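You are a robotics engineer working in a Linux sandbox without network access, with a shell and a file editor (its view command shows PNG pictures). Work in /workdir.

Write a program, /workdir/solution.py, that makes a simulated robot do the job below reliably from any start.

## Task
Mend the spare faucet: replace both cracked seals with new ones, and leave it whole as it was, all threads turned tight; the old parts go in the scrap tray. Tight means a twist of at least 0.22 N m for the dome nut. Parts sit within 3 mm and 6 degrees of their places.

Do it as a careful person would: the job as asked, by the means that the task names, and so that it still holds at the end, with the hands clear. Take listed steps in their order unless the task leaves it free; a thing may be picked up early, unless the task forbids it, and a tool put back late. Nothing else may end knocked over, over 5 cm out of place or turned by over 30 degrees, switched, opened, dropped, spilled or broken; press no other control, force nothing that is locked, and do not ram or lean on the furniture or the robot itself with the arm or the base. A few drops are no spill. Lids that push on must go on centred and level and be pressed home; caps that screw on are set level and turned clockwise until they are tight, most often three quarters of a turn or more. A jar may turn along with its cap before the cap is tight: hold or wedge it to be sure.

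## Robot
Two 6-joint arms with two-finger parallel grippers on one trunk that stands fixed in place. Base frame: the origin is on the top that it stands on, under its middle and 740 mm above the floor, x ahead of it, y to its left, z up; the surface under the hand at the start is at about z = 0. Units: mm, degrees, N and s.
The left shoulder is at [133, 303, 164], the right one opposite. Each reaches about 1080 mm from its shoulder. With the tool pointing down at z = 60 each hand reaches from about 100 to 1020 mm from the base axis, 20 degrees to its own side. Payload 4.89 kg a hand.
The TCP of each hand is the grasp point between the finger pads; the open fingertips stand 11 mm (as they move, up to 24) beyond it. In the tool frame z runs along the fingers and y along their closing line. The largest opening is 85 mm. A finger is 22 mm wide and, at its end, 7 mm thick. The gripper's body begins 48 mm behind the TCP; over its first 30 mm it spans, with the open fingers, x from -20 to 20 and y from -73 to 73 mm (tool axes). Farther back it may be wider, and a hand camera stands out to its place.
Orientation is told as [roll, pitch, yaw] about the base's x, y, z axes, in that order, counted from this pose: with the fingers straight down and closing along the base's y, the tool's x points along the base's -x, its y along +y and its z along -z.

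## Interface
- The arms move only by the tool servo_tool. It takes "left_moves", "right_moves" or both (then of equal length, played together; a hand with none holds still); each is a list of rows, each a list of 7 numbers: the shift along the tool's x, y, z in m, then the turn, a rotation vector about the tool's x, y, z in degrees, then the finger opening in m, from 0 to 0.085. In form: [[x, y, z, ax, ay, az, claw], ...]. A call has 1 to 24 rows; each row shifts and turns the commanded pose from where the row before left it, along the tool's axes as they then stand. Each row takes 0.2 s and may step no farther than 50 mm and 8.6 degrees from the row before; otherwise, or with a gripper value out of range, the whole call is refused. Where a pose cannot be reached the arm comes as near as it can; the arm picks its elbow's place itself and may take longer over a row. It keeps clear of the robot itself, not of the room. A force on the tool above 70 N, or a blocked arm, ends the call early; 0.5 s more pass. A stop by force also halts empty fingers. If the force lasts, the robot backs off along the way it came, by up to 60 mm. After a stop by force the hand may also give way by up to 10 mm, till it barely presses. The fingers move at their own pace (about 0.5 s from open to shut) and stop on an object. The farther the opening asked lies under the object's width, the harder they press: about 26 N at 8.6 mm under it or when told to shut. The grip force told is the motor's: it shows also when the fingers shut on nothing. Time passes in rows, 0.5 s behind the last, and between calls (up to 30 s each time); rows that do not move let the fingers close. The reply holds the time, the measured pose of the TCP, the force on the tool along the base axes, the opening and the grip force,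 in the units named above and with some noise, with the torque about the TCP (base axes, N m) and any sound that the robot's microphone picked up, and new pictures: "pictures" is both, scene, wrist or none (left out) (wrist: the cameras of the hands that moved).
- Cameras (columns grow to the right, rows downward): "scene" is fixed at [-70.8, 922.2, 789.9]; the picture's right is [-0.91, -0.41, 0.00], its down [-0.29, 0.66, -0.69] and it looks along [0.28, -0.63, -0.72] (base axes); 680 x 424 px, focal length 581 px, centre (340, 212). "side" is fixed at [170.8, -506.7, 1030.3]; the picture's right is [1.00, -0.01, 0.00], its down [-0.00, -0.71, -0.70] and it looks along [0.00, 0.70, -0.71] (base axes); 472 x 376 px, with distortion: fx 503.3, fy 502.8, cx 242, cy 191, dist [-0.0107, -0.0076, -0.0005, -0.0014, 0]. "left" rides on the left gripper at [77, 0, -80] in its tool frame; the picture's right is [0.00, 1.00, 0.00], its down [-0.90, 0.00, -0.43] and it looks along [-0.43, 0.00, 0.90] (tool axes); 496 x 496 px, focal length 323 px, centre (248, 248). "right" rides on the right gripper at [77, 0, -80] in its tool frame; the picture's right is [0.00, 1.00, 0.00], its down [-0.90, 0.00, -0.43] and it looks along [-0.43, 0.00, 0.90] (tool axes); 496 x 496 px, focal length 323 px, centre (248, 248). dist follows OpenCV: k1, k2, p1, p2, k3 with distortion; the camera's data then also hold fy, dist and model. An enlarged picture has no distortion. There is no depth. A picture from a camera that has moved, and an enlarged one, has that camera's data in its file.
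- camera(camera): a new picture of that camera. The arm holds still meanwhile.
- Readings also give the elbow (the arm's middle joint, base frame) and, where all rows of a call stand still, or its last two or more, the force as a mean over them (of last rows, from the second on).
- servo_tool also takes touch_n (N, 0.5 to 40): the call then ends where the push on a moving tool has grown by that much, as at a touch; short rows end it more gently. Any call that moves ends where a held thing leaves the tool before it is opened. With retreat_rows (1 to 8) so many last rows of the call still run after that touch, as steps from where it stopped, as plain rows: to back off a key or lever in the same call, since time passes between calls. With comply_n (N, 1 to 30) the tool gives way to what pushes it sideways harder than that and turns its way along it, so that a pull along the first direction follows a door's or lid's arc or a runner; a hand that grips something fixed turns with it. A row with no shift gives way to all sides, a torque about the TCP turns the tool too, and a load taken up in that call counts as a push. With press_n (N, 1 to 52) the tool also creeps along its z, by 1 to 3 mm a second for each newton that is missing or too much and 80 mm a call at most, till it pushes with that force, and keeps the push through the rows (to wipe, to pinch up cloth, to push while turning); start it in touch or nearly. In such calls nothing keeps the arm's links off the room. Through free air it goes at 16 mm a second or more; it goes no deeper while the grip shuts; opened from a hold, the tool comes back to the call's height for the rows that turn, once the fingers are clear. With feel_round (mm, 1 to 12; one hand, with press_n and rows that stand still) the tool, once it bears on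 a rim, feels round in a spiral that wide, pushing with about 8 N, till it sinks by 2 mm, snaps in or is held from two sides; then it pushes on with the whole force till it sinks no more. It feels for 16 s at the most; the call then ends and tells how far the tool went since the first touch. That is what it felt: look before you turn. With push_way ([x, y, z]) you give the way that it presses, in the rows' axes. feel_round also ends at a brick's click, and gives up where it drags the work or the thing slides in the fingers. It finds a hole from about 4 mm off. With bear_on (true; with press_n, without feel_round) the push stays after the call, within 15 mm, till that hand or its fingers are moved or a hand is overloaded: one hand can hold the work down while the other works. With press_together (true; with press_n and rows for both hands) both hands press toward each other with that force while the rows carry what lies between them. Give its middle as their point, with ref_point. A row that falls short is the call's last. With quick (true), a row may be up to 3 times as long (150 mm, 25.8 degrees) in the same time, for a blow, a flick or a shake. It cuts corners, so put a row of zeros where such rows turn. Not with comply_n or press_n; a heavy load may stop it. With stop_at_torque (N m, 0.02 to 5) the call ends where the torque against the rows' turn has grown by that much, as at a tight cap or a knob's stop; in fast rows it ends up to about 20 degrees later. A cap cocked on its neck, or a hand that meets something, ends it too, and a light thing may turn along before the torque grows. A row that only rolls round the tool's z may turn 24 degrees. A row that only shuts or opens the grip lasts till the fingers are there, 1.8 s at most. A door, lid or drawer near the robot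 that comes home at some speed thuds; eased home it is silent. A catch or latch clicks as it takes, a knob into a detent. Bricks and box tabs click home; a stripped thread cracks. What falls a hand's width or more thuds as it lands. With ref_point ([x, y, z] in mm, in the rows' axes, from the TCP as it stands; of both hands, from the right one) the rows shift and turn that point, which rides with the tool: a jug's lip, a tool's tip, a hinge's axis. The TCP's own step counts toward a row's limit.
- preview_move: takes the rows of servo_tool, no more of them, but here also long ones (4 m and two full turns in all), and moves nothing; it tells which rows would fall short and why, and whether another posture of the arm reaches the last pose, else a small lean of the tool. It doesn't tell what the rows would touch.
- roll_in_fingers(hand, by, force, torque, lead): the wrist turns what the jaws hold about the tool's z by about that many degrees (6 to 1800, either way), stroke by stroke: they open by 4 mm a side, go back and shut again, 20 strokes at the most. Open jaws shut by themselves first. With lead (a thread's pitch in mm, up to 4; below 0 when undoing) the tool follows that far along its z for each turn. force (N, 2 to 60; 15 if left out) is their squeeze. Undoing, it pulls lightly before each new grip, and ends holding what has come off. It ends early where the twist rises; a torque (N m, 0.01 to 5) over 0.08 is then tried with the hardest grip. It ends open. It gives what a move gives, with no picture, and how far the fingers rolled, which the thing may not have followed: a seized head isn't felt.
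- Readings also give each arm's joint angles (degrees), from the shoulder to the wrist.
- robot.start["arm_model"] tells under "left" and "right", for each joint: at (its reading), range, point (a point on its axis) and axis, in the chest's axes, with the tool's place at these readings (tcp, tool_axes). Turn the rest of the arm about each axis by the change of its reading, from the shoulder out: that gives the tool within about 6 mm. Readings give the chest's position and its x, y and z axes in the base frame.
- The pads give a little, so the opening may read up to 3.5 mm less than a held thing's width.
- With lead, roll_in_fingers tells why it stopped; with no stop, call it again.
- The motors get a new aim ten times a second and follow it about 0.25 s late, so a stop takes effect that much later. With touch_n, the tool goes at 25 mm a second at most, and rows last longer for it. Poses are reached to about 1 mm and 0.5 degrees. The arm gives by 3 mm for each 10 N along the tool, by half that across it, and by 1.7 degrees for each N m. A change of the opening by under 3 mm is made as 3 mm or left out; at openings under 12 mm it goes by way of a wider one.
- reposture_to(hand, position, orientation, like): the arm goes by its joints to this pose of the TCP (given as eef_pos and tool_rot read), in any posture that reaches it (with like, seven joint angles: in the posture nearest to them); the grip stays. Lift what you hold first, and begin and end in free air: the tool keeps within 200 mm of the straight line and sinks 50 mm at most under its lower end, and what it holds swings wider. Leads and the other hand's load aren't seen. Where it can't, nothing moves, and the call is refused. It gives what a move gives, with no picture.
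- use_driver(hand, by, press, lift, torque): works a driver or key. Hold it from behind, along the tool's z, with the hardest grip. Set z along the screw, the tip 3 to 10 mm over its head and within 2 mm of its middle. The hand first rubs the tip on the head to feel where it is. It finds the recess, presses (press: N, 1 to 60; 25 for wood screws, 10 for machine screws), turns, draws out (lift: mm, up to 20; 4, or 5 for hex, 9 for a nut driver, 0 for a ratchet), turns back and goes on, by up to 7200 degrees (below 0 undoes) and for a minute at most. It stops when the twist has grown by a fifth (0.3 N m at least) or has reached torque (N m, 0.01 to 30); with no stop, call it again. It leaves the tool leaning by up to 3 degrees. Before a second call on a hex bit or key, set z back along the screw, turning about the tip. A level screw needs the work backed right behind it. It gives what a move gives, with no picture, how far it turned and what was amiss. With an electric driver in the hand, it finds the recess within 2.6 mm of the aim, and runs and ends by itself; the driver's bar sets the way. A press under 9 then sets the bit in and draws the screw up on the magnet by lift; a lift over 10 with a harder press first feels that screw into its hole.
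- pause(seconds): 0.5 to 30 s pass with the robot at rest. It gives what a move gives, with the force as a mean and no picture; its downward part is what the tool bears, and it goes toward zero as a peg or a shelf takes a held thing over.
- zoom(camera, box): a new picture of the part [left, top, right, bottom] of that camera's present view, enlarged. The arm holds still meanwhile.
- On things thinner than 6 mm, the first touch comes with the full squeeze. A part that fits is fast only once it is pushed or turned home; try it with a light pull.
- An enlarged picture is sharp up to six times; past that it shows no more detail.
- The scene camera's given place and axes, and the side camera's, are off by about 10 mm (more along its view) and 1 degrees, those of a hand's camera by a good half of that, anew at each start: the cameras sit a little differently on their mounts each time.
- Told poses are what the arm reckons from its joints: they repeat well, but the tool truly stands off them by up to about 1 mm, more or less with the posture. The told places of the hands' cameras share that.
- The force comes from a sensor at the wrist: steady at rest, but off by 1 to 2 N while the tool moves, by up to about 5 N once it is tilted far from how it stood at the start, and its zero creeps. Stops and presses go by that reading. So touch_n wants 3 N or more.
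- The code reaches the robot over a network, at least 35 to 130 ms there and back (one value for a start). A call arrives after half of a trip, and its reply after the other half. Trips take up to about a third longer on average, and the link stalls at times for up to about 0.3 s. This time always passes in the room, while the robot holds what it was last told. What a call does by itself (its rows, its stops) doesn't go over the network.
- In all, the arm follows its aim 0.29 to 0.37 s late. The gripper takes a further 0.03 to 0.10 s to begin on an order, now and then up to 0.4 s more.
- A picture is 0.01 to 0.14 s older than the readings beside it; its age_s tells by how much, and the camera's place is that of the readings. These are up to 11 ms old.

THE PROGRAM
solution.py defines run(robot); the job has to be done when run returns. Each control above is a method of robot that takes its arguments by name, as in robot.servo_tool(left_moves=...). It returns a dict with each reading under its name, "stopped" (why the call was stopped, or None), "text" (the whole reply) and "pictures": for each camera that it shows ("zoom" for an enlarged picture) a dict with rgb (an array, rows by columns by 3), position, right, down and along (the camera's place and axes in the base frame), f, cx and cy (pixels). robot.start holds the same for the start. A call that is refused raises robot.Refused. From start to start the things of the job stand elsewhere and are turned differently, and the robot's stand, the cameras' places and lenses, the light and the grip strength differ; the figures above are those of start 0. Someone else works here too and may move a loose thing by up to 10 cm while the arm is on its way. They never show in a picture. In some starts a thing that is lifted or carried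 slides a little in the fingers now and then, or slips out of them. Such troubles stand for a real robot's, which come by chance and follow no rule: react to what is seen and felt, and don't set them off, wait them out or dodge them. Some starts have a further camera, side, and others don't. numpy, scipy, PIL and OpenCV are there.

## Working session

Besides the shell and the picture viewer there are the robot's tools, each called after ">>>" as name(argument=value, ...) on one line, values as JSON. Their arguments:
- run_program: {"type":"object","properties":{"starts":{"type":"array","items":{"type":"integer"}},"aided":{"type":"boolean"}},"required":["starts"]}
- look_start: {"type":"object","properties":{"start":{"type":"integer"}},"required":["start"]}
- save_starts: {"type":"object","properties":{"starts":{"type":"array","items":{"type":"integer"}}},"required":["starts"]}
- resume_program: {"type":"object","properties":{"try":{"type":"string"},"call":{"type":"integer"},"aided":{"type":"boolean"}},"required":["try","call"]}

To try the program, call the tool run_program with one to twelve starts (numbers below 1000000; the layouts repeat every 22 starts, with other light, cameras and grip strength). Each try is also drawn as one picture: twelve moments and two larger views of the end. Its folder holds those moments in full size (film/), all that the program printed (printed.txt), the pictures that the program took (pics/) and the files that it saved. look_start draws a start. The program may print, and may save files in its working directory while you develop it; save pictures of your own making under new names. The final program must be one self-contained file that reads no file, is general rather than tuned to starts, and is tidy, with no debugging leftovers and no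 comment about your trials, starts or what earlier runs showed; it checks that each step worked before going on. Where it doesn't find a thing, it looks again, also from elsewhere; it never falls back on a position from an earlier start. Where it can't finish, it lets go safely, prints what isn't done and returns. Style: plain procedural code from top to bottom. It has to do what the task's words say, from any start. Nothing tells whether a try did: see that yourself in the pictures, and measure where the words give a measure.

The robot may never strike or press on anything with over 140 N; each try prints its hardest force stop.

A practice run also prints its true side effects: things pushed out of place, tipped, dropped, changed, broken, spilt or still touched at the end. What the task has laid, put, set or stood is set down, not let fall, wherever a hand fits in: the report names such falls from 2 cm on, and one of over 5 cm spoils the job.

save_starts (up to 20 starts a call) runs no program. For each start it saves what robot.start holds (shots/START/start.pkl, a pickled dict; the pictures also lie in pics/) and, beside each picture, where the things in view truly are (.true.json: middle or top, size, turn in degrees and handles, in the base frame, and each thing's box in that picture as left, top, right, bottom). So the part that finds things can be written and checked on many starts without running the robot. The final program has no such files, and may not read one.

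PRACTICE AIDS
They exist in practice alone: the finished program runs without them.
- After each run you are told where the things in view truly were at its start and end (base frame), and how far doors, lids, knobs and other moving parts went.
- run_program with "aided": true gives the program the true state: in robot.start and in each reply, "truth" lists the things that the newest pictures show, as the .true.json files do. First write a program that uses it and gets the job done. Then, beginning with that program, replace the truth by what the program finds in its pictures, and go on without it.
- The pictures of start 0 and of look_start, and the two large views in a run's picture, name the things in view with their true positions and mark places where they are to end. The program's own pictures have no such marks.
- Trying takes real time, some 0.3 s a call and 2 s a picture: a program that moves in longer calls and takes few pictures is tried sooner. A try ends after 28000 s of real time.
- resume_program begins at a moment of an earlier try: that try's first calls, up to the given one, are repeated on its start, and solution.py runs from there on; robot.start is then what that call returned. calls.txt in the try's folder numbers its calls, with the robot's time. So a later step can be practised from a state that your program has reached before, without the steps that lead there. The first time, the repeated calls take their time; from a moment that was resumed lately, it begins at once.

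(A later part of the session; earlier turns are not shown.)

```bash
cd /workdir && cp final_a.py solution.py && cat src/task.py
```

```text
# ---------------------------------------------------------------- carrying and setting down

def hold_on(name, tilt=0, flip=0, lean=0, reach=17, point=None):
    """The tool's pose in a thing's frame: astride its grip point, tilted about its x axis and leaned along it."""
    kind = KINDS[name]
    axes = turn(Y, -kind.slope) @ turn(X, tilt) @ turn(Y, lean) @ downward(flip)
    return (kind.grip if point is None else point) - reach * axes[:, 2], axes


def usual_hold(name, roll=0):
    """The hold with which a thing is taken up from the table, as it lies at this roll."""
    kind = KINDS[name]
    if roll:
        return hold_on(name, np.sign(roll) * kind.lies[roll].tilts[0] - roll, kind.flips[0])
    return S.spout_hold if name == 'spout' else (23.5 * Z, downward(0))


def load_of(name, hold=None):
    """A thing in the fingers: its shape in the tool's frame, and the roll and hold with which it is set down."""
    hold = hold or usual_hold(name)
    return SimpleNamespace(name=name, shape=placed(KINDS[name].shape, *inverse(hold)), roll=0, hold=hold)


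def lift_load(load, step=15):
    """Lift what the fingers have closed on: straight up, or where that is tight the way the hand came."""
    S.load = load
    S.room.pop(load.name, None)
    del S.places[load.name][-1:]
    check_load()
    ends = shifted(S.aim, 50 * Z), drawn_back(shifted(S.aim, 15 * Z), 40)
    move(max(ends, key=lambda pose: min(3 * MARGIN, clearance(pose, S.opening))), step)
    check_load()


def release():
    width, S.load = S.now['left_gripper_width'], None
    fingers(width + 5)
    fingers(width + 13)


def lay_down(pose, slack):
    """Set the load down where it touches, not more than the slack above the pose, and draw the open hand off it."""
    travel(shifted(pose, 50 * Z))
    move(shifted(pose, 24 * Z), 20)
    touched = feel(shifted(pose, 8 * Z), 4, 4) or any(feel(shifted(pose, up * Z), 3, 2) for up in (-8, -30))
    if tool_pose()[0][2] > pose[0][2] + 4:
        touched = feel(shifted(pose, -15 * Z), 9, 2)
    check_load()
    log('laid at', tool_pose()[0][2] - pose[0][2])  # DEV
    if not touched or tool_pose()[0][2] > pose[0][2] + slack:
        raise Trouble(f'the {S.load.name} did not come to rest')
    name = S.load.name
    release()
    if 'seal' in name:
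        fingers(44)
    back_off(50)


def park():
    """Set the load down on bare table near the faucet, where the hand has room to take it up again."""
    def room(option):
        frame = lying(load.name, *option, load.roll)
        body = placed(KINDS[load.name].shape, *frame) + [0, 0, 0, 22]
        apart = gap(body, things) - 10
        if apart < MARGIN or not bare_table(body):
            return -np.inf
        poses = [within(frame, hold) for hold in (load.hold, usual_hold(load.name, load.roll))]
        return min(apart, *(clearance(shifted(pose, up * Z), 54) * (4 if pose[1][2, 2] > -0.9 else 1)
                            for pose in poses for up in (0, 60)))
    load, yaws = S.load, yaws_from_here(30)
    things = np.vstack(list(S.room.values()) + [[[*place, 35]] for place in S.places['new seal']])
    spot, yaw = roomiest([(S.post + reach * heading(way), yaw) for reach in range(140, 400, 30)
                          for way in range(105, -106, -15) for yaw in yaws], room, 45)
    log('park', load.name, spot, yaw)  # DEV
    S.bare[np.linalg.norm(TABLE_CELLS - spot, axis=1) < 25] = False
    lay_down(within(lying(load.name, spot, yaw, load.roll), load.hold), 24)
    note_loose(load.name, spot, yaw, load.roll)


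def come_astride(pose):
    """From some way back, bring the open fingers down both sides of a thing."""
    move(drawn_back(pose, 32))
    if feel(pose, 5, 5) and np.linalg.norm(tool_pose()[0] - pose[0]) > 4:
        raise Trouble('the fingers came down on something')


def room_astride(pose, opening, ignore=()):
    """The room that the hand has as it comes astride a fallen thing. The fingertips may just meet the table."""
    return min(lowest(placed(hand_shape(opening)[0], *pose)) + MARGIN + 2,
               *(clearance(drawn_back(pose, back), opening, ignore) for back in (0, 30, 60)))


def take_up(pose, opening, squeeze):
    fingers(opening)
    travel(drawn_back(pose, 60))
    come_astride(pose)
    fingers(squeeze)


def roll_over(name, fit):
    """Take up a fallen thing with a tilted hand, and set it down almost a quarter turn nearer to upright.
    Where there is no room for that hand, the thing is only carried to a better place."""
    def pose_for(tilt, lean, yaw, flip):
        return within(lying(name, fit.origin, yaw, fit.roll), hold_on(name, side * tilt - fit.roll, flip, lean))
    kind, lie, side = KINDS[name], KINDS[name].lies[fit.roll], np.sign(fit.roll)
    yaws = yaws_from_here() if (name, fit.roll) == ('nut', 180) else [fit.yaw]
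    options = [*product(lie.tilts[:1], (0, 15, -15), yaws, kind.flips),
               *product((0, 15, -15, -30), (0, 15, -15, 30, -30, 42, -42), yaws, kind.flips)]
    option = roomiest(options, lambda option: room_astride(pose_for(*option), kind.opening, (name,)), MARGIN)
    tilt, lean, _, flip = option
    log('roll over', option)  # DEV
    take_up(pose_for(*option), kind.opening, kind.squeeze)
    load = load_of(name, hold_on(name, side * tilt - fit.roll, flip, lean))
    load.roll = fit.roll
    if tilt == lie.tilts[0]:
        load.roll, load.hold = lie.onto, hold_on(name, side * lie.tilts[1] - lie.onto, flip, lean)
    lift_load(load)
    park()


def move_to_room(name, fit):
    """Take up a seal or the nut that lies on the faucet's deck or in a tight place, and set it down as it lay."""
    def astride(axes):
        height = max(fit.origin[2] + 8 + 10 * np.hypot(*axes[:2, 2]), middle[2] - 3)
        return at_height(middle, height) - (fingertip(36) - 5) * axes[:, 2], axes

    def room(pose):
        hand = placed(np.vstack(hand_shape(kind.opening)), *pose)
        return min(room_astride(pose, kind.opening, (name, 'faucet')), gap(hand, beside) + MARGIN / 2)
    kind, frame = KINDS[name], lying(name, fit.origin, fit.yaw, fit.roll)
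    middle, beside = frame[0] + frame[1] @ kind.grip, S.handles if fit.origin[2] > 0 else S.room['faucet']
    options = [downward(yaw, lean) for lean in (0, 15, -15, 30, -30, 45, -45) for yaw in yaws_from_here(10)]
    pose = roomiest([astride(axes) for axes in options if abs(axes[:, 1] @ frame[1][:, 2]) < 0.3], room, 10)
    take_up(pose, kind.opening, kind.squeeze)
    load = load_of(name, within(inverse(frame), pose))
    load.roll = fit.roll
    lift_load(load, 10)
    park()


def find_upright(name, wanted=lambda fit: True):
    """Find a loose thing and have it lie upright on the table. After a mishap the faucet's deck is seen to first."""
    if S.failures and name != 'spout':
        try:
            fit = spot_on_deck(name)
            if fit:
                move_to_room(name, fit)
        except Trouble:
            log('deck trouble')  # DEV
            get_clear()
    for _ in range(5):
        fit = find(name, wanted)
        if fit.roll == 0:
            return fit
        roll_over(name, fit)
    raise Trouble(f'the {name} does not stay upright')


def table_grip(point, height, opening, ignore=(), leans=(0,), reach=0.0):
    """A pose with room for the hand, in which the point 'reach' beyond the TCP is at this height over the place.
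    Where there is none, the fingers may brush past the tray or the faucet."""
    def room(pose, passed=ignore):
        return min(clearance(shifted(pose, up * Z), opening, passed) for up in (0, 50, 80))
    tight = []
    for lean in leans:
        axes = [downward(yaw, sign * lean) for yaw in yaws_from_here() for sign in ((1, -1) if lean else (1,))]
        poses = [(at_height(point, height) - reach * frame[:, 2], frame) for frame in axes]
        if max(map(room, poses)) > MARGIN:
            return roomiest(poses, room, 4 * MARGIN)
        tight += poses
    return roomiest(tight, lambda pose: min(room(pose) + 2 * MARGIN, room(pose, ('tray', 'faucet'))), MARGIN)


def get_clear():
    """After a mishap, set down what is held and take the open hand out of the way."""
    for _ in range(3):
        with suppress(Trouble, S.robot.Refused):
            check_load()
            if S.load and not feel(shifted(S.aim, max(0, STUD_TOP + 70 - S.aim[0][2]) * Z), 25, 5):
                park()
    with suppress(Trouble, S.robot.Refused):
        if S.load:
            S.places[S.load.name].append(at_height(S.aim[0], 0))
            feel((at_height(S.aim[0], 15), S.aim[1]), 4, 5)
    with suppress(Trouble, S.robot.Refused):
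        if S.now['left_gripper_force'] > 1.5 or S.load:
            release()
        if S.aim[0][2] < 200:
            back_off(50)
            rise(max(0, 230 - S.aim[0][2]))


# ---------------------------------------------------------------- at the post

def axis_grip(height, yaw, lean=0.0):
    """The pose with the fingertips at this height and the pads, 8 mm from their ends, on the post's axis."""
    axes = downward(yaw, lean)
    return at_height(S.post, height + 8) - (fingertip(40) - 8) * axes[:, 2], axes


def ring_axes(seat, across=None):
    """Upright tool axes with room to take the fingers down the post to this seat, closing across a line if given."""
    def room(axes):
        return min(clearance((at_height(S.post, height), axes), 46, ('post', 'faucet'))
                   for height in (seat + 21, seat + 50, STUD_TOP + 50))
    options = [downward(yaw) for yaw in yaws_from_here()]
    if across is not None:
        options.sort(key=lambda axes: abs(axes[:, 1] @ across))
    outward = np.cross(Z, heading(bearing(S.post - S.shoulder)))
    return roomiest([turn(outward, lean) @ axes for lean in (0, 2, 4) for axes in options], room, 14)


def come_over(pose):
    travel(shifted(pose, (STUD_TOP + 55 - pose[0][2]) * Z))
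    move(shifted(pose, (STUD_TOP + 45 - pose[0][2]) * Z))


def come_round(pose):
    """Bring the open fingers down round the post."""
    come_over(pose)
    if feel(pose, 8, 5):
        raise Trouble('the fingers did not pass down the post')


def leave_post():
    move((at_height(S.aim[0], STUD_TOP + 55), S.aim[1]))


def feel_stack(seat, push=4.0):
    """The height at which the fingertips, straddling the post, come down on what lies round it."""
    fingers(29)
    feel((at_height(S.post, seat - 5 + fingertip(29)), S.aim[1]), push, 4)
    height = tool_pose()[0][2] - fingertip(29)
    log('stack', height)  # DEV
    rise(5)
    return height


def stack_height(seat):
    """How high the parts on the post reach, where that is not below the seat."""
    come_over((S.post, ring_axes(seat)))
    height = feel_stack(seat)
    leave_post()
    return height


def grip_fixed(least, most):
    """Grip something that is fixed, and give way to it along the closing line."""
    free = rest()
    fingers(0)
    for _ in range(4):
        push = (rest() - free) @ S.aim[1][:, 1]
        if abs(push) < 1.5:
            break
        play([[0, np.clip(push / 7, -3, 3) / 1000, 0, 0, 0, 0]])
    if not holds(least, most):
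        raise Trouble('the fingers found no hold on the faucet')


def centre_on_stud():
    """Touch the stud from four sides with what hangs round it, and end midway."""
    point, axes = tool_pose()
    for way in (heading(tool_yaw() + 90), heading(tool_yaw())):
        ends = []
        for side in (1, -1):
            feel((point + side * 7 * way, axes), 3, 1)
            ends.append((tool_pose()[0] - point) @ way)
        log('probe', ends)  # DEV
        point = point + np.mean(ends) * way
        move((point, axes), 2)


def slide_home(height):
    """Take what hangs round the post down it till the tool is at this height, and tell how far short it ends."""
    for push in (5, 6, 9, 12):
        feel((at_height(S.aim[0], height - 3), S.aim[1]), push, 3.5)
        short = tool_pose()[0][2] - height
        log('slid to', short)  # DEV
        if short < 3.5:
            break
        rise(3)
        centre_on_stud()
    return short


# ---------------------------------------------------------------- the nut

def grip_nut():
    """Grip the nut on its thread, and learn from that where the post is."""
    grip_fixed(37, 43)
    across = at_height(S.aim[1][:, 1], 0)
    S.post = S.post + (tool_pose()[0] - S.post) @ across * across
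    log('post', S.post)  # DEV


def leaned_sweep():
    """The least lean of the tool that lets it turn the nut with the spout at home, and the yaws of that stroke."""
    best = 0, 0, 0
    for lean in (0, 12, -12, 20, -20, 26, -26, 32, -32, 38, -38):
        low, high = clear_sweep(lambda yaw: min(
            clearance(shifted(axis_grip(NUT_FOOT, yaw, lean), up * Z), 54, ('post',)) for up in (0, 50)))
        if high - low > best[2] - best[1]:
            best = lean, low, high
        if high - low >= 60:
            break
    lean, low, high = best
    if high - low < 20:
        raise Trouble('there is no room to turn the nut')
    spare = max(0, high - low - 60) / 2
    return lean, low + spare, high - spare


def swing_tool(angle, pitch=0.0, step=3.0, **options):
    """Turn the tool about the post's axis, anticlockwise from above, and follow a thread of that pitch."""
    angles = np.linspace(0, angle, int(abs(angle) / step) + 2)[1:]
    return follow([swung(S.aim, S.post, part, pitch * part / 360) for part in angles], **options)


def twist_on_post():
    """The twist about the post's axis that the tool bears."""
    push = rest()
    return S.now['left_torque'][2] + np.cross(tool_pose()[0] - S.post, push)[2] / 1000


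def loosen_nut():
    """Ease the nut till the spout can swivel under it."""
    lean, low, high = leaned_sweep()
    log('loosen', lean, low, high)  # DEV
    fingers(62)
    eased = 0
    come_round(axis_grip(NUT_FOOT, low, lean))
    for _ in range(8):
        grip_nut()
        swing_tool(high - low, THREAD_PITCH)
        twists = [abs(twist_on_post()) for _ in range(3)]
        log('twist', twists)  # DEV
        eased += high - low
        fingers(54)
        if eased >= 100 and max(twists) < 0.2:
            return leave_post()
        swing_tool(low - high, step=8)
    raise Trouble('the nut does not come loose')


def nut_sweep():
    """The range of yaws in which the upright hand can turn the nut."""
    low, high = clear_sweep(lambda yaw: clearance(axis_grip(NUT_FOOT + 1, yaw), 54, ('post',)))
    spare = max(0, high - low - 216) / 2
    if high - low < 40:
        raise Trouble('there is no room to turn the nut')
    return low + spare, high - spare


def wind_to(yaw, sweep, height):
    """Open the fingers round the nut and roll them to a new yaw within the sweep."""
    fingers(54)
    middle = np.mean(sweep)
    roll_tool(wrap(tool_yaw() - middle) + middle - yaw)
    move(axis_grip(height, yaw))


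def unscrew_nut():
    low, high = sweep = nut_sweep()
    height = NUT_FOOT + 0.5
    fingers(60)
    come_round(axis_grip(height, low + min(90, high - low)))
    grip_nut()
    for _ in range(int(2000 / (high - low))):
< truncated lines 371-519 >
...in which the fingers straddle the outer half of the tube, tilted about it."""
    return within((at_height(S.post, HUB_FOOT), turn(Z, yaw)), hold_on('spout', tilt, flip, 0, 10, TUBE_MIDDLE))


def swivel_way(goal):
    """Poses of the fingers round the tube from the spout's present yaw to the goal."""
    now = S.spout_yaw
    yaws = np.linspace(now, now + wrap(goal - now), int(abs(wrap(goal - now)) / 3) + 2)

    def way(first, last, flip):
        return [swivel_grip(yaw, tilt, flip) for yaw, tilt in zip(yaws, np.linspace(first, last, len(yaws)))]

    def room(option):
        poses, least = way(*option), []
        for index, back in [(0, 50), (-1, 50), (-1, 0)] + [(index, 0) for index in range(0, len(poses), 3)]:
            note_spout(yaws[index])
            least.append(clearance(drawn_back(poses[index], back), 38, ('spout',)))
        note_spout(now)
        return min(least)
    tilts = range(-48, 49, 8)
    options = [(first, last, flip) for first in tilts for last in tilts for flip in (0, 180)
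               if abs(first - last) <= abs(yaws[-1] - now)]
    option = roomiest(sorted(options, key=lambda option: abs(option[0]) + abs(option[1])), room, 16)
    log('swivel', now, goal, option, room(option))  # DEV
    return way(*option)


def held_yaw():
    """The yaw of the spout whose tube lies between the pads."""
    point, axes = tool_pose()
    centre = point + 10 * axes[:, 2] - at_height(S.post, HUB_FOOT)
    return bearing(centre + axes[:, 2] * (TUBE_MIDDLE[2] - centre[2]) / axes[2, 2])


def straddle_tube(pose):
    fingers(38)
    travel(drawn_back(pose, 50))
    come_astride(pose)


def feel_spout():
    """The exact yaw of the spout, felt while the nut holds it."""
    if S.failures:
        measure_spout(views_of_post())
    straddle_tube(swivel_way(S.spout_yaw)[0])
    grip_fixed(17, 25)
    note_spout(held_yaw())
    log('felt', S.spout_yaw)  # DEV
    fingers(38)
    back_off(50)
    return S.spout_yaw


def swivel_spout(goal):
    """Turn the loose spout by its tube."""
    if S.failures:
        measure_spout(views_of_post())
    way = swivel_way(goal)
    straddle_tube(way[0])
    fingers(24)
    del S.room['spout']
    try:
        stuck = follow(way[1:], touch_n=20)
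        fingers(18)
    finally:
        note_spout(held_yaw())
    log('swivelled', S.spout_yaw, force())  # DEV
    if stuck or not holds(17, 25):
        raise Trouble('the spout does not swivel')
    fingers(38)
    back_off(50)


def retrieve_spout(fit):
    """Take a spout that has fallen onto the faucet by its tube, and lay it on the table. False if it is not there."""
    middle, close = fit.frame[0] + fit.frame[1] @ TUBE[2], []
    for tilt in (0, -15, 15):
        close.append(look_at(middle, 280, None, tilt, close))
    fit = refine_freely(close, fit.outline, fit.frame)
    log('fallen close', fit.score, fit.frame[0], Rotation.from_matrix(fit.frame[1]).as_euler('ZYX', degrees=True), true_place('spout', middle))  # DEV
    if fit.score < 0.44 or not may_be_fallen_spout(fit.frame):
        return False
    S.room.pop('spout', None)
    roll = max(KINDS['spout'].lies, key=lambda roll: turn(X, roll)[2] @ fit.frame[1][2])
    holds_on_tube = [hold_on('spout', tilt - roll, flip, lean, 14, point) for tilt, point, lean, flip in product(
        (0, 20, -20, 40, -40), np.linspace(TUBE_GRIP, TUBE_MIDDLE, 5), (0, 20, -20), (0, 180))]
    hold = roomiest(holds_on_tube, lambda hold: room_astride(within(fit.frame, hold), 36), MARGIN)
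    take_up(within(fit.frame, hold), 36, 0)
    load = load_of('spout', hold)
    load.roll = roll
    lift_load(load, 8)
    park()
    return True


def take_spout_off():
    """Lift the spout off and lay it aside. After a mishap it may hang anywhere on the post, or be off already."""
    height, dip = HUB_FOOT, SPOUT_SAG
    if S.failures:
        fingers(85)
        views = views_of_post()
        fit = fit_on_post(views, KINDS['spout'].lies[0].outline, range(50, 115, 3), range(2, 25, 4))
        fallen = fit_fallen_spout(views)
        log('fallen', fallen and (fallen.score, fallen.frame[0], Rotation.from_matrix(fallen.frame[1]).as_euler('ZYX', degrees=True)), true_place('spout', S.post))  # DEV
        if fallen and fallen.score > max(0.36, fit.score) and retrieve_spout(fallen):
            return
        if fit.score < 0.33:
            return find('spout')
        height, dip = fit.height, fit.dip
        note_spout(fit.yaw, height)
    pose = within(spout_on_post(height, dip), S.spout_hold)
    fingers(44)
    travel(drawn_back(pose, 70))
    come_astride(pose)
    fingers(0)
    if not holds(*KINDS['spout'].widths):
        raise Trouble('the fingers found no hold on the spout')
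    del S.room['spout']
    S.load = load_of('spout')
    move(within(spout_on_post(height + 1.5), S.spout_hold), 1)
    if feel(within(spout_on_post(STUD_TOP + 5), S.spout_hold), 15, 4):
        check_load()
        raise Trouble('the spout sticks on the post')
    rise(25)
    check_load()
    park()


def fetch_spout():
    """Take the spout with the hold that suits the post. Where there is no room for that, first lay it elsewhere."""
    def room(hold):
        return min(clearance(drawn_back(within(frame, hold), back), 54, ('spout',)) for back in (0, 70))
    others = [hold_on('spout', 0, flip, lean, 9) for lean in (10, 35, -10) for flip in (0, 180)]
    for _ in range(3):
        fit = find_upright('spout')
        frame = lying('spout', fit.origin, fit.yaw)
        hold = roomiest([S.spout_hold] + others, room, MARGIN)
        fingers(54)
        travel(drawn_back(within(frame, hold), 70))
        check_still_there('spout', fit)
        come_astride(within(frame, hold))
        for opening in (18, 30, 18, 27, 0):
            fingers(opening)
        lift_load(load_of('spout', hold), 10)
        if hold is S.spout_hold:
            return
        park()
    raise Trouble('the spout cannot be taken the right way')


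def press_spout_home():
    """A spout that has cocked on the post slides on when it is pressed on its hub."""
    over = at_height(S.post, STUD_TOP + 60), ring_axes(UPPER_SEAT)
    travel(over)
    top = feel_stack(UPPER_SEAT, 12)
    leave_post()
    if top > HUB_FOOT + HUB_HEIGHT + 3.5:
        raise Trouble('the spout does not go home')
    measure_spout(views_of_post())


def put_spout_on():
    if S.failures:
        take_spout_off()
    fetch_spout()
    S.spout_yaw = S.lift_yaw
    over = within(spout_on_post(STUD_TOP + 6), S.spout_hold)
    travel(shifted(over, 25 * Z))
    move(over, 15)
    move(over)
    log('held', named(S.robot.camera(camera='left').get('truth', []), 'swivel spout'))  # DEV
    if feel(shifted(over, -19 * Z), 3, 1.5):
        raise Trouble('the hub missed the post')
    centre_on_stud()
    short = slide_home(HUB_FOOT + S.spout_hold[0][2])
    check_load()
    if short > 38:
        raise Trouble('the spout sticks on the post')
    S.load = None
    note_spout(S.spout_yaw, HUB_FOOT + max(short, 0))
    fingers(44)
    back_off(75)
    if short > 3.5:
        press_spout_home()


# ---------------------------------------------------------------- the seals

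def pick_ring(name, wanted=lambda fit: True):
    """Take a seal from the table by its outside."""
    fit = find_upright(name, wanted)
    pose = table_grip(fit.origin, 5, 48, (), (0, 15, 25, 35, 45), fingertip(30) - 5)
    pose = shifted(pose, 11 * np.hypot(*pose[1][:2, 2]) * Z)
    fingers(48)
    travel(shifted(pose, 75 * Z))
    check_still_there(name, fit)
    move(shifted(pose, 30 * Z), 25)
    touched = feel(shifted(pose, 14 * Z), 4, 4) or feel(shifted(pose, -6 * Z), 3, 2)
    if touched and tool_pose()[0][2] > pose[0][2] + 5:
        raise Trouble('the fingers did not pass the seal')
    log('table at', tool_pose()[0][2] - pose[0][2], 'lean', np.degrees(np.arccos(-pose[1][2, 2])))  # DEV
    rise(2.8)
    fingers(22.5)
    lift_load(load_of(name, within(inverse(lying(name, fit.origin, tool_yaw())), S.aim)), 20)
    return fit


def pick_ring_upright(name, wanted=lambda fit: True):
    """A seal that only a leaning hand can reach, or that does not look flat, is first laid where there is room."""
    for moved in range(3):
        fit = pick_ring(name, wanted)
        if S.load.hold[1][2, 2] < -0.99 and (moved or fit.score > 0.5):
            return
        park()
    raise Trouble(f'the {name} cannot be taken from above')


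def in_tray(tray, point):
    return np.all(np.abs((point - tray.origin) @ turn(Z, tray.yaw))[:2] < TRAY_HALF - 14)


def find_tray():
    """The tray, with the places of the old seals in it."""
    tray = find('tray')
    tray.seals = [fit.origin for fit in sightings('old seal', tray.views, tray.origin, 60)
                  if in_tray(tray, fit.origin)]
    log('in tray', tray.seals)  # DEV
    return tray


def lay_in_tray(tray):
    """Set the seal down in the tray, beside what lies there and away from the arm's base."""
    spots = [tray.origin + turn(Z, tray.yaw) @ [x, y, 0] for x in (-23, 23) for y in (-6, 6)]
    spot = max(spots, key=lambda spot: (min([40] + [flat_distance(spot, seal) for seal in tray.seals]),
                                        flat_distance(spot, S.shoulder)))
    pose = table_grip(spot, TRAY_FLOOR + RING_HEIGHT / 2, 44, ('tray',), (0, 12, 22, 32, 42), fingertip(18) - 1)
    log('tray lean', np.degrees(np.arccos(-pose[1][2, 2])))  # DEV
    lay_down(shifted(pose, 20 * np.hypot(*pose[1][:2, 2]) * Z), 8)


def scrap_old_seal(seat):
    """Pull the cracked seal off the post and carry it to the tray."""
    foot = stack_height(seat) - RING_HEIGHT if S.failures else seat
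    if foot < seat - RING_HEIGHT / 2:
        return gather_old_seals(1 if seat == UPPER_SEAT else 2)
    tray, axes = find_tray(), ring_axes(seat)
    fingers(46)
    come_round((at_height(S.post, max(foot, seat) + 0.3 + fingertip(36)), axes))
    fingers(0)
    if not holds(32, 39):
        raise Trouble('the fingers found no seal on the post')
    if feel((at_height(S.post, STUD_TOP + 8), axes), 40, 5):
        raise Trouble('the fingers slid off the seal')
    S.load = load_of('old seal')
    follow(line(S.aim, (at_height(S.post, STUD_TOP + 32), axes), 3))
    leave_post()
    check_load()
    lay_in_tray(tray)


def gather_old_seals(count):
    """Make sure that so many old seals lie in the tray, and fetch any that has got elsewhere."""
    for _ in range(count + 1):
        tray = find_tray()
        if len(tray.seals) >= count:
            return
        pick_ring_upright('old seal', lambda fit: not in_tray(tray, fit.origin))
        lay_in_tray(tray)
    raise Trouble('an old seal is not in the tray')


def slip_seal_on(seat):
    """Let the squeezed seal round itself on the stud, and take it down to its seat."""
    over = at_height(S.post, STUD_TOP + fingertip(22) + 5), ring_axes(seat)
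    travel(shifted(over, 35 * Z))
    move(over, 18)
    check_load()
    S.load = None
    for opening, depth in ((22.5, 14), (26.5, 17), (30, 20)):
        S.opening = opening
        feel(shifted(over, -depth * Z), 20, 2.5)
        log('wedge', S.now['left_gripper_width'], S.now['left_gripper_force'], force(), bool(S.now['stopped']))  # DEV
        if S.now['left_gripper_width'] > 32:
            break
    return push_seal_down(seat)


def push_seal_down(seat):
    """Slide the seal between the fingers down the post, and tell how high its top then stands."""
    fingers(30.5)
    if holds(32, 39):
        slide_home(seat + fingertip(36) + 2)
    log('let go at', tool_pose()[0][2] - fingertip(36) - seat, S.now['left_gripper_width'])  # DEV
    fingers(46)
    rise(16)
    top = feel_stack(seat, 8)
    fingers(50)
    leave_post()
    return top


def fit_new_seal(seat):
    top = stack_height(seat) if S.failures else seat
    if top < seat + RING_HEIGHT / 2:
        pick_ring_upright('new seal')
        top = slip_seal_on(seat)
    for _ in range(5):
        if top < seat + RING_HEIGHT / 2:
            S.places['new seal'].append(S.post)
            raise Trouble('the new seal missed the post')
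        if top < seat + RING_HEIGHT + 2.5:
            return
        fingers(50)
        come_round((at_height(S.post, top - RING_HEIGHT + fingertip(36)), ring_axes(seat, S.aim[1][:, 1])))
        top = push_seal_down(seat)
    raise Trouble('the new seal does not go home')


# ---------------------------------------------------------------- the job

def note_spout_home():
    S.home = feel_spout()


def swing_spout_aside():
    """The spout at home bars the arm's way over the post, so it is swivelled aside under the eased nut."""
    S.lift_yaw, S.spout_hold = plan_spout_lift()
    swivel_spout(S.lift_yaw)
    S.eased_top = nut_top()


def close_faucet():
    """Swivel the spout back to where it was, and tighten the nut on it."""
    if S.failures:
        measure_spout(views_of_post())
        loosen_nut()
    swivel_spout(S.home + 1)
    tighten_nut()
    if abs(wrap(feel_spout() - S.home)) > 4:
        raise Trouble('the spout turned with the nut')


JOB = (('take the right arm aside', park_right_arm), ('get the left arm ready', unfold_left_arm),
       ('look over the table', survey), ('find the scrap tray', find_tray),
       ('note where the spout points', note_spout_home), ('ease the dome nut', loosen_nut),
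       ('swivel the spout aside', swing_spout_aside), ('take the dome nut off', take_nut_off),
       ('scrap the upper cracked seal', lambda: scrap_old_seal(UPPER_SEAT)), ('take the spout off', take_spout_off),
       ('scrap the lower cracked seal', lambda: scrap_old_seal(LOWER_SEAT)),
       ('fit the lower new seal', lambda: fit_new_seal(LOWER_SEAT)), ('put the spout on', put_spout_on),
       ('fit the upper new seal', lambda: fit_new_seal(UPPER_SEAT)), ('put the dome nut on', put_nut_on),
       ('tighten the dome nut', close_faucet), ('check the scrap tray', lambda: gather_old_seals(2)),
       ('take the hand away', get_clear))


def attempt(name, step):
    """Do a step, and begin it anew after a mishap. True if it worked."""
    for failures in range(6):
        S.failures = failures
        log('==', name, failures, S.now['time_s'])  # DEV
        try:
            step()
            return True
        except (Trouble, S.robot.Refused) as trouble:
            print(f'Trying to {name}: {trouble}')
            log('TROUBLE', trouble, tool_pose()[0])  # DEV
            get_clear()
    return False


def run(robot):
    S.robot, S.now, S.opening, S.load = robot, robot.start, 85.0, None
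    S.room, S.places, S.views = {}, defaultdict(list), []
    S.mount_error, S.bare = np.zeros(6), np.zeros(len(TABLE_CELLS), bool)
    S.shoulder = np.add(robot.start['chest position'], robot.start['arm_model']['left']['point'][0])
    S.aim = tool_pose()
    note_surroundings()
    for index, (name, step) in enumerate(JOB):
        if not attempt(name, step):
            print('Not done:', '; '.join(name for name, _ in JOB[index:]))
            return
    print('The faucet is mended.')
```

```bash
cd /workdir && sed -n 368,522p src/task.py
```

```text
    come_round(axis_grip(height, low + min(90, high - low)))
    grip_nut()
    for _ in range(int(2000 / (high - low))):
        wind_to(low, sweep, height)
        grip_nut()
        roll_tool(low - high, THREAD_PITCH)
        height += THREAD_PITCH * (high - low) / 360
        if not feel(shifted(S.aim, 4 * Z), 5, 1):
            return lift_load(load_of('nut'), 8)
    raise Trouble('the nut does not come off')


def nut_top():
    """The height at which the shut fingertips come down on the dome."""
    pose = at_height(S.post, NUT_FOOT + NUT_HEIGHT + fingertip(0)), ring_axes(UPPER_SEAT)
    come_over(pose)
    fingers(0)
    if not feel(shifted(pose, -6 * Z), 4, 1):
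        raise Trouble('the nut is not on the post')
    height = tool_pose()[0][2] - fingertip(0)
    log('nut top', height, force())  # DEV
    leave_post()
    return height


def take_nut_off():
    if S.failures and stack_height(UPPER_SEAT) < STUD_TOP:
        return find_upright('nut')
    unscrew_nut()
    park()


def fetch_nut():
    """Take the nut from the table, with a first grip across the second to bring it to the middle of the pads."""
    def room(yaws):
        return min(clearance((at_height(fit.origin, height), downward(yaw)), 60, ('nut',))
                   for yaw in np.linspace(*yaws, 5) for height in (23.5, 85))
    fit = find_upright('nut')
    if max(room((yaw, yaw)) for yaw in yaws_from_here()) < MARGIN:
        move_to_room('nut', fit)
        fit = find_upright('nut')
    first, second = roomiest([(yaw, yaw + way) for way in (90, -90, 60, -60, 0) for yaw in yaws_from_here()], room)
    pose = within(lying('nut', fit.origin, first), usual_hold('nut'))
    fingers(60)
    travel(drawn_back(pose, 60))
    check_still_there('nut', fit)
    come_astride(pose)
    fingers(36)
    fingers(60)
    roll_tool(first - second)
    fingers(25)
    lift_load(load_of('nut'))


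def run_nut_down(angle, sweep):
    """Turn the nut that the fingers hold on the stud by this angle, in strokes from the high end of the sweep."""
    low, high = sweep
    while angle > 0:
        stuck = roll_tool(min(angle, high - low), press_n=4, stop_at_torque=0.2)
        log('stroke', tool_pose()[0], S.now['left_torque'], force(), bool(S.now['stopped']))  # DEV
        angle = 0 if stuck else angle - (high - low)
        if angle > 0:
            wind_to(high, sweep, max(tool_pose()[0][2] - fingertip(40), NUT_FOOT + 0.5))
            fingers(0)
    fingers(54)
    leave_post()


def set_nut_on_stud(pose):
    """Bring the nut down to the start of its thread. If it lands on the stud's end, feel round for the way in."""
    def is_on():
        check_load()
        log('nut met the stud at', tool_pose()[0] - pose[0])  # DEV
        return tool_pose()[0][2] < pose[0][2] + 9
    travel(shifted(pose, 40 * Z))
    move(shifted(pose, 18 * Z))
    feel(pose, 4, 1.5)
    if not is_on():
        play([[0] * 6] * 2, press_n=6, feel_round=4)
        S.aim = tool_pose()
        if not is_on():
            raise Trouble('the nut does not go over the stud')
        S.load = None
        fingers(54)
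        move((at_height(pose[0], S.aim[0][2]), pose[1]))
        fingers(25)
    S.load = None


def put_nut_on():
    """Run the nut down to about where it was eased to, so that the spout can still swivel."""
    if S.failures and stack_height(UPPER_SEAT) > STUD_TOP:
        take_nut_off()
    fetch_nut()
    sweep = nut_sweep()
    pose, proud = axis_grip(NUT_FOOT + 0.5, sweep[1]), 3.0
    set_nut_on_stud(pose)
    for _ in range(4):
        run_nut_down(360 * (proud - 0.4) / THREAD_PITCH, sweep)
        proud = nut_top() - S.eased_top
        if proud < 0.9:
            return
        fingers(54)
        come_round(shifted(pose, proud * Z))
        grip_nut()
    raise Trouble('the nut does not run down its thread')


def tighten_nut():
    """Turn the nut in strokes till it has withstood the twist asked for three times."""
    lean, low, high = leaned_sweep()
    fingers(54)
    come_round(axis_grip(NUT_FOOT, high, lean))
    firm = 0
    for _ in range(int(1000 / (high - low))):
        grip_nut()
        resisted = swing_tool(low - high, stop_at_torque=TIGHTEN_TO)
        left = wrap(tool_yaw() - low)
        log('tighten', resisted, left, force())  # DEV
        if resisted:
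            swing_tool(-left)
        firm += resisted
        log('  then', [twist_on_post() for _ in range(3)])  # DEV
        fingers(54)
        log('nut yaw', resisted, [t['yaw'] for t in named(S.robot.camera(camera='left').get('truth', []), 'dome nut')])  # DEV
        if firm == 3:
            return leave_post()
        swing_tool(high - low, step=8)
        move(axis_grip(NUT_FOOT, high, lean))
    raise Trouble('the nut does not get tight')


# ---------------------------------------------------------------- the spout

def plan_spout_lift():
    """The yaw, nearest to its own, and the hold at which the spout can be lifted and leaves the arm room."""
    def room(option):
        note_spout(option[0])
        over = np.sort([clearance(axis_grip(UPPER_SEAT, yaw), 54, ('post', 'spout')) for yaw in range(0, 360, 30)])
        del S.room['spout']
        return min(over[6], *(clearance(within(spout_on_post(HUB_FOOT + up), option[1]), 40, ('post', 'faucet'),
                                        load_of('spout', option[1]).shape) for up in (0, 45, 90)))
    now = S.spout_yaw
    try:
        return roomiest([(S.home + offset, hold_on('spout', lean=lean, reach=9)) for lean in (TUBE_SLOPE, 13)
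                         for offset in range(0, 100, 3)], room, 16)
    finally:
        note_spout(now)


def swivel_grip(yaw, tilt, flip):
    """The pose in which the fingers straddle the outer half of the tube, tilted about it."""
    return within((at_height(S.post, HUB_FOOT), turn(Z, yaw)), hold_on('spout', tilt, flip, 0, 10, TUBE_MIDDLE))
```

```bash
cd /workdir && cat src/core.py src/things.py
```

```text
"""Replace both seals of the spare faucet with the left arm. Lengths in mm, angles in degrees."""
from collections import defaultdict
from contextlib import suppress
from itertools import product
from types import SimpleNamespace

import cv2
import numpy as np
from scipy.ndimage import gaussian_filter, map_coordinates, maximum_filter
from scipy.optimize import least_squares, minimize
from scipy.spatial.distance import cdist
from scipy.spatial.transform import Rotation

X, Y, Z = np.eye(3)

# The arm: its links, the joints' ranges for working poses, how far beyond them it may go on the way between such
# poses, and the hand camera in the tool frame.
UPPER_ARM, FOREARM, WRIST_LINK, WRIST_OFFSET, TOOL_LENGTH = 425.0, 393.0, 100.0, 134.0, 242.0
JOINT_LOW = np.array([-165, -88, 8, -60, 15, -168])
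JOINT_HIGH = np.array([165, 105, 157.3, 265, 165, 168])
JOINT_SLACK = 4.0
CAMERA_PLACE, CAMERA_LEAN = np.array([77.0, 0.0, -80.0]), 25.5

MARGIN, SAFE_SWING = 8.0, 22.0

# The room: its walls, the table's near edge, and how far the table goes on to the left of the faucet.
FAR_WALL, SIDE_WALL, NEAR_EDGE, LEFT_OF_FAUCET = 725.0, 1130.0, -60.0, 410.0

# Where the camera is pointed to see the table in the left arm's reach, and that table in cells.
SWEEP = ((260, 650), (260, 550), (480, 350), (480, 350), (280, 300), (250, 0), (100, 220))
TABLE_CELLS = np.array(list(product(range(0, 800, 5), range(-200, 1050, 5), [0])), float)
BLUE, RED, YELLOW = np.array([[-1.0, 0.0, 1.0], [1.0, -1.0, 0.0], [0.0, 1.0, -1.0]])

# The faucet, in heights above the table. The spout's frame is at the foot of its hub, x along the tube.
DECK, CAP_REACH, CAP_HEIGHT, CAP_RADIUS = 40.0, 100.0, 76.7, 6.5
LOWER_SEAT, HUB_FOOT, UPPER_SEAT, NUT_FOOT, STUD_TOP = 44.0, 50.0, 92.0, 102.0, 115.5
RING_RADIUS, RING_BORE, RING_HEIGHT = 18.0, 13.5, 10.0
NUT_RADIUS, NUT_BORE, NUT_WALL, NUT_HEIGHT, THREAD_PITCH = 20.0, 10.0, 16.0, 27.0, 1.5
HUB_RADIUS, HUB_NECK, HUB_BORE, HUB_HEIGHT, TUBE_RADIUS, OUTLET_RADIUS = 23.0, 19.5, 13.0, 43.0, 10.0, 11.0
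TUBE = np.array([[15, 0, 19.5], [40, 0, 27], [62, 0, 34.5], [130, 0, 65], [143, 0, 64], [151, 0, 58], [153, 0, 46],
                 [153, 0, 32]])
TUBE_GRIP, TUBE_MIDDLE = np.array([50.0, 0.0, 32.0]), np.array([117.0, 0.0, 61.5])
TUBE_SLOPE, SPOUT_SAG = 24.0, 2.0
TRAY_HALF, TRAY_FLOOR, TRAY_RIM = np.array([62.0, 47.0]), 4.0, 22.0
LEAFLET = np.array([[-210, -96, 5], [210, -96, 5], [210, 48, 267], [-210, 48, 267]])
TIGHTEN_TO = 0.3

S = SimpleNamespace()


class Trouble(Exception):
    """A step went wrong."""


# ---------------------------------------------------------------- geometry

def turn(axis, angle):
    return Rotation.from_rotvec(np.asarray(axis, float) * angle, degrees=True).as_matrix()


def heading(angle):
    return np.array([np.cos(np.radians(angle)), np.sin(np.radians(angle)), 0.0])


def bearing(vector):
    return np.degrees(np.arctan2(vector[1], vector[0]))


def wrap(angle):
    return (angle + 180) % 360 - 180


def at_height(point, z):
    return np.array([point[0], point[1], z], float)


def flat_distance(a, b):
    return np.hypot(a[0] - b[0], a[1] - b[1])


def downward(yaw, lean=0.0):
    """Tool axes, fingers down. A lean turns about the closing line and takes the wrist toward yaw."""
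    return turn(Z, yaw) @ turn(Y, lean) @ np.diag([-1.0, 1.0, -1.0])


def fingertip(opening):
    """How far the fingertips stand beyond the TCP."""
    return np.interp(opening, [20, 36, 46, 60, 85], [23.3, 22.3, 21.0, 18.2, 10.0])


def swung(pose, centre, angle, lift=0.0):
    """The pose turned about the upright line through centre."""
    spin = turn(Z, angle)
    return centre + spin @ (pose[0] - centre) + lift * Z, spin @ pose[1]


def within(frame, pose):
    """A pose that is given in a frame, in the base frame."""
    return frame[0] + frame[1] @ pose[0], frame[1] @ pose[1]


def inverse(frame):
    return -frame[1].T @ frame[0], frame[1].T


def shifted(pose, shift):
    return pose[0] + shift, pose[1]


def drawn_back(pose, distance):
    return shifted(pose, -distance * pose[1][:, 2])


def line(start, end, step=35.0, twist=8.0):
    """Poses along the straight way from start to end, one for each row."""
    spin = Rotation.from_matrix(start[1].T @ end[1]).as_rotvec(degrees=True)
    count = int(max(1, np.ceil(np.linalg.norm(end[0] - start[0]) / step), np.ceil(np.linalg.norm(spin) / twist)))
    return [(start[0] + (end[0] - start[0]) * k / count, start[1] @ turn(spin, k / count))
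            for k in range(1, count + 1)]


def balls(start, end, radius, spacing=None):
    """A rod as a row of balls (x, y, z, radius)."""
    count = int(np.linalg.norm(np.subtract(end, start)) / (spacing or radius)) + 2
    return np.column_stack([np.linspace(start, end, count), np.full(count, float(radius))])


def placed(shape, origin, axes):
    return np.column_stack([origin + shape[:, :3] @ axes.T, shape[:, 3]])


def lowest(shape):
    return (shape[:, 2] - shape[:, 3]).min()


def gap(these, those):
    return (cdist(these[:, :3], those[:, :3]) - these[:, 3:] - those[:, 3]).min()


# ---------------------------------------------------------------- model of the left arm

def arm_points(joints):
    """The arm's sideways axis, its elbow, two wrist points and the tool's pose at these joint angles."""
    ahead, side = heading(-joints[0]), heading(-joints[0] - 90)
    upper, fore, link = np.radians([joints[1], joints[1] + joints[2], joints[1] + joints[2] - joints[3] + 90])
    elbow = S.shoulder + UPPER_ARM * (np.sin(upper) * ahead + np.cos(upper) * Z)
    first = elbow + FOREARM * (np.sin(fore) * ahead + np.cos(fore) * Z)
    axis = np.sin(link) * ahead + np.cos(link) * Z
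    wrist = first + WRIST_OFFSET * side + WRIST_LINK * axis
    along = turn(axis, joints[4] - 90) @ np.cross(axis, side)
    across = turn(along, -joints[5]) @ -axis
    axes = np.column_stack([across, np.cross(along, across), along])
    return side, elbow, first, wrist, (wrist + TOOL_LENGTH * along, axes)


def joints_for(pose, slack=JOINT_SLACK):
    """Joint angles for a tool pose with the elbow up, or None where it is out of reach."""
    along = pose[1][:, 2]
    wrist = pose[0] - TOOL_LENGTH * along - S.shoulder
    radius = np.hypot(wrist[0], wrist[1])
    if radius < WRIST_OFFSET + 25 - 3 * slack:
        return None
    swing = bearing(wrist) + np.degrees(np.arcsin(WRIST_OFFSET / radius))
    ahead, side = heading(swing), heading(swing - 90)
    axis = np.cross(side, along)
    axis /= np.linalg.norm(axis)
    first = wrist - WRIST_LINK * axis
    out, up = first @ ahead, first[2]
    cosine = (out ** 2 + up ** 2 - UPPER_ARM ** 2 - FOREARM ** 2) / (2 * UPPER_ARM * FOREARM)
    if abs(cosine) > 1:
        return None
    bend = np.arccos(cosine)
    upper = np.arctan2(out, up) - np.arctan2(FOREARM * np.sin(bend), UPPER_ARM + FOREARM * cosine)
    link = np.arctan2(axis @ ahead, axis[2])
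    across = pose[1][:, 0]
    roll = np.arctan2(np.cross(axis, across) @ along, -axis @ across)
    joints = np.degrees([-np.radians(swing), upper, bend, upper + bend - link + np.pi / 2,
                         np.arccos(along @ side), roll])
    return joints if np.all(joints > JOINT_LOW - slack) and np.all(joints < JOINT_HIGH + slack) else None


def hand_shape(opening):
    """The hand as balls in the tool frame: the fingers, and the rest with the camera."""
    half, tip = opening / 2, fingertip(opening)
    finger = [(-6, half + 4, tip - 5, 5), (6, half + 4, tip - 5, 5), (0, half + 6, tip - 20, 10),
              (0, half + 12, tip - 42, 15)]
    knuckle = [(0, half / 2 + 28, -45, 20), (0, half / 2 + 30, -68, 20)]
    body = [(0, 0, -85, 38), (0, 0, -120, 42), (0, 0, -160, 42), (-42, 0, -102, 22), (82, 0, -92, 25),
            (48, 0, -125, 22)]
    mirror = np.array([1, -1, 1, 1])
    return np.vstack([finger, finger * mirror]), np.vstack([knuckle, knuckle * mirror, body])


def arm_shape(joints):
    """The arm as balls: its column, shoulder and upper arm, which the hand can meet; and all that moves."""
    side, elbow, first, wrist, tool = arm_points(joints)
    second = first + WRIST_OFFSET * side
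    upper = balls(S.shoulder + 138 * side, elbow + 138 * side, 56, 45)
    near = np.vstack([balls(at_height(S.shoulder, 20), S.shoulder + 10 * Z, 66),
                      balls(S.shoulder + 60 * side, S.shoulder + 160 * side, 64, 35), upper])
    return near, np.vstack([balls(S.shoulder + 95 * side, S.shoulder + 138 * side, 82), upper,
                            balls(elbow, first, 48, 50), balls(first - 20 * side, second, 50),
                            balls(second - 0.25 * (wrist - second), wrist, 52),
                            balls(wrist - 20 * tool[1][:, 2], wrist + 50 * tool[1][:, 2], 50)])


def is_barred(swing):
    """Whether the shoulder would meet the faucet on its way round to this swing of the arm."""
    passed = [[*(S.shoulder + 138 * heading(angle - 90)), 82] for angle in range(80, int(swing), 4)]
    return bool(passed) and gap(np.array(passed), np.vstack(list(S.room.values()))) < 1


def clearance(pose, opening, ignore=(), load=None, slack=0.0):
    """Least distance of the arm from the room and from itself. Hand and load may come close to what is ignored.
    Without slack, a pose that the arm cannot swing round to has no room."""
    joints = joints_for(pose, slack)
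    if joints is None or not slack and is_barred(-joints[0]):
        return -100.0
    near, arm = arm_shape(joints)
    tips, body = (placed(shape, *pose) for shape in hand_shape(opening))
    hand = np.vstack([tips, body] + ([] if load is None else [placed(load, *pose)]))
    return min([gap(hand, near) - 24, lowest(body), lowest(arm)]
               + [gap(arm if name in ignore else np.vstack([arm, hand]), shape) for name, shape in S.room.items()])


def arm_room(pose):
    """Least distance of the arm, without the hand, from the room at this pose."""
    joints = joints_for(pose)
    return np.inf if joints is None else gap(arm_shape(joints)[1], np.vstack(list(S.room.values())))


# ---------------------------------------------------------------- models of the things

def wire(corners, spacing, radius=0.0):
    """An outline along the corners: rows of point, direction, and the offset of a rod's flank."""
    rows = []
    for a, b in zip(np.array(corners, float), np.array(corners[1:], float)):
        count = max(1, round(np.linalg.norm(b - a) / spacing))
        rows += [[*(a + (b - a) * (k + 0.5) / count), *(b - a) / np.linalg.norm(b - a), flank]
                 for k in range(count) for flank in {radius, -radius}]
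    return np.array(rows)


def circle(radius, height, count=16):
    return np.array([[*(radius * heading(angle) + height * Z), *heading(angle + 90), 0]
                     for angle in np.arange(count) * 360 / count])


def turned(outline, axes, shift=(0, 0, 0)):
    return np.column_stack([outline[:, :3] @ axes.T + shift, outline[:, 3:6] @ axes.T, outline[:, 6]])


def rods(corners, radius):
    return np.vstack([balls(a, b, radius) for a, b in zip(corners, corners[1:])])


def way_to_lie(outline, score, dip=0.0, height=0.0, onto=0, tilts=(0, 0), cant=0.0):
    """The outline and the least score of its fit; the dip of the thing's x axis, its cant about that axis and the
    height of its origin; and for a fallen thing the roll to bring it to, with the tilts of the hand that takes it
    up and sets it down."""
    return SimpleNamespace(outline=np.vstack(outline), score=score, dip=dip, height=height, onto=onto, tilts=tilts,
                           cant=cant)


def seal_kind():
    """A kind of thing has a shape, a step for searching it, a way to grip it, and for each roll about its x axis
    at which it can rest a way to lie."""
    rims = [circle(radius, height) for radius in (RING_RADIUS, RING_BORE) for height in (1, RING_HEIGHT)]
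    tread = [circle(RING_RADIUS - 1.5, height, 24)[1:12] for height in (0, RING_HEIGHT)]
    tread.append(wire([1.5 * Z, (RING_HEIGHT - 1.5) * Z], 1.4, RING_RADIUS))
    lies = {0: way_to_lie(rims, 0.32), 90: way_to_lie(tread, 0.42, 0, RING_RADIUS, 0, (30, -30))}
    return SimpleNamespace(shape=np.array([[0, 0, 5, RING_RADIUS]]), step=4, lies=lies, widths=(10, 39), opening=48,
                           squeeze=22.5, grip=5 * Z, slope=0, flips=(90, -90))


def nut_kind():
    dome = [[NUT_RADIUS * np.cos(angle), 0, NUT_WALL + (NUT_HEIGHT - NUT_WALL) * np.sin(angle)]
            for angle in np.linspace(0, np.pi, 7)]
    knurl = [wire(NUT_RADIUS * heading(angle) + np.outer([2, NUT_WALL - 2], Z), 4) for angle in range(45, 136, 15)]
    flank = [circle(NUT_RADIUS, 0)[1:8], circle(NUT_RADIUS, NUT_WALL)[2:7], wire([0 * Z, NUT_WALL * Z], 5, NUT_RADIUS),
             wire(dome, 8), *knurl]
    lies = {0: way_to_lie([circle(NUT_RADIUS, NUT_WALL, 24)], 0.27),
            90: way_to_lie(flank, 0.34, 0, NUT_RADIUS, 0, (33, -33)),
            180: way_to_lie([circle(NUT_RADIUS, 0, 24), circle(NUT_BORE, 0)], 0.42, 0, NUT_HEIGHT, 90, (50, -39))}
    return SimpleNamespace(shape=np.array([[0, 0, 12, NUT_RADIUS + 3]]), step=4, lies=lies, widths=(37, 43),
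                           opening=56, squeeze=25, grip=9 * Z, slope=0, flips=(90, -90))


def spout_kind():
    streaks = [wire(TUBE[1:5], 14, offset) for offset in (1.5, 6.5, TUBE_RADIUS)]
    neck, foot = circle(HUB_NECK, HUB_HEIGHT), circle(HUB_RADIUS, 0)
    flank = [wire([0.6 * TUBE[0] + 0.4 * TUBE[1], *TUBE[1:]], 9, TUBE_RADIUS - 0.3), wire([6 * Z, 40 * Z], 7, HUB_NECK)]
    outlet = turned(circle(OUTLET_RADIUS, 0, 28), np.eye(3), TUBE[-1])
    underside = [circle(HUB_NECK + 1, 4.5), circle(HUB_BORE, 6), outlet]
    lies = {0: way_to_lie([*streaks, neck, circle(HUB_BORE, HUB_HEIGHT)], 0.38, 12.5, 5.2, cant=-2),
            94: way_to_lie([*flank, neck[1:8], foot[1:8]], 0.37, 2.8, HUB_RADIUS, 0, (32, -50)),
            -94: way_to_lie([*flank, neck[9:], foot[9:]], 0.37, 2.8, HUB_RADIUS, 0, (32, -50)),
            180: way_to_lie([*streaks, *underside], 0.4, -12.7, 45.7, 94, (42, -32))}
    shape = np.vstack([balls(18 * Z, 24 * Z, HUB_RADIUS + 3), rods(TUBE, TUBE_RADIUS + 1)])
    return SimpleNamespace(shape=shape, step=6, lies=lies, widths=(17, 25), opening=42, squeeze=0, grip=TUBE_GRIP,
                           slope=TUBE_SLOPE, flips=(0, 180))


def tray_kind():
    x, y = TRAY_HALF
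    sides = [[[12 - x, s * y, TRAY_RIM], [x - 12, s * y, TRAY_RIM]] for s in (-1, 1)]
    ends = [[[s * x, 12 - y, TRAY_RIM], [s * x, y - 12, TRAY_RIM]] for s in (-1, 1)]
    return SimpleNamespace(shape=rods([[x, y, 14], [x, -y, 14], [-x, -y, 14], [-x, y, 14], [x, y, 14]], 8), step=8,
                           lies={0: way_to_lie([wire(side, 12) for side in sides + ends], 0.4)})


KINDS = {'new seal': seal_kind(), 'old seal': seal_kind(), 'nut': nut_kind(), 'spout': spout_kind(),
         'tray': tray_kind()}


def lying(name, spot=0 * Z, yaw=0, roll=0):
    """The frame of a thing that lies at this spot."""
    lie = KINDS[name].lies[roll]
    return spot + lie.height * Z, turn(Z, yaw) @ turn(Y, lie.dip) @ turn(X, roll + lie.cant)


def note_loose(name, spot, yaw, roll=0):
    """Remember where a thing lies on the table. Seals are too low to be in the way."""
    S.places[name].append(spot)
    if 'seal' not in name:
        S.room[name] = placed(KINDS[name].shape, *lying(name, spot, yaw, roll))


def spout_on_post(height=HUB_FOOT, dip=0.0):
    """The frame of the spout with its hub this high on the post, sagging about the hub's middle."""
    axes = turn(Z, S.spout_yaw) @ turn(Y, dip)
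    return at_height(S.post, height) + (Z - axes[:, 2]) * HUB_HEIGHT / 2, axes


def note_spout(yaw, height=HUB_FOOT):
    """Remember that the spout is on the post, at this yaw."""
    S.spout_yaw = yaw
    S.room['spout'] = placed(rods(TUBE, TUBE_RADIUS + 1.5), *spout_on_post(height))


def note_faucet(post, along):
    S.post, S.along, side = post, along, np.cross(Z, along)
    board = [balls(post + s * side - 145 * along + 10 * Z, post + s * side + 145 * along + 10 * Z, 16)
             for s in (-32, 0, 32)]
    S.handles = np.vstack([balls(post + s * along + 35 * Z, post + s * along + 55 * Z, 27)
                           for s in (-CAP_REACH, CAP_REACH)])
    deck = balls(post - CAP_REACH * along + 13 * Z, post + CAP_REACH * along + 13 * Z, 26, 12)
    S.room['faucet'] = np.vstack([*board, S.handles, deck])
    S.room['post'] = balls(post + 30 * Z, post + 108 * Z, 22, 12)


def note_surroundings():
    """The walls behind and beside the table, and the mast between the arms."""
    S.room['walls'] = np.array([[FAR_WALL + 1e5, 500, 200, 1e5], [400, SIDE_WALL + 1e5, 200, 1e5]])
    S.room['mast'] = np.vstack([balls([0, 0, 20], [0, 0, 50], 50), balls([-90, 0, 75], [60, 0, 75], 32),
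                                balls([-10, 0, 80], [-110, 20, 850], 32), [[-90, 20, 850, 75]]])
```

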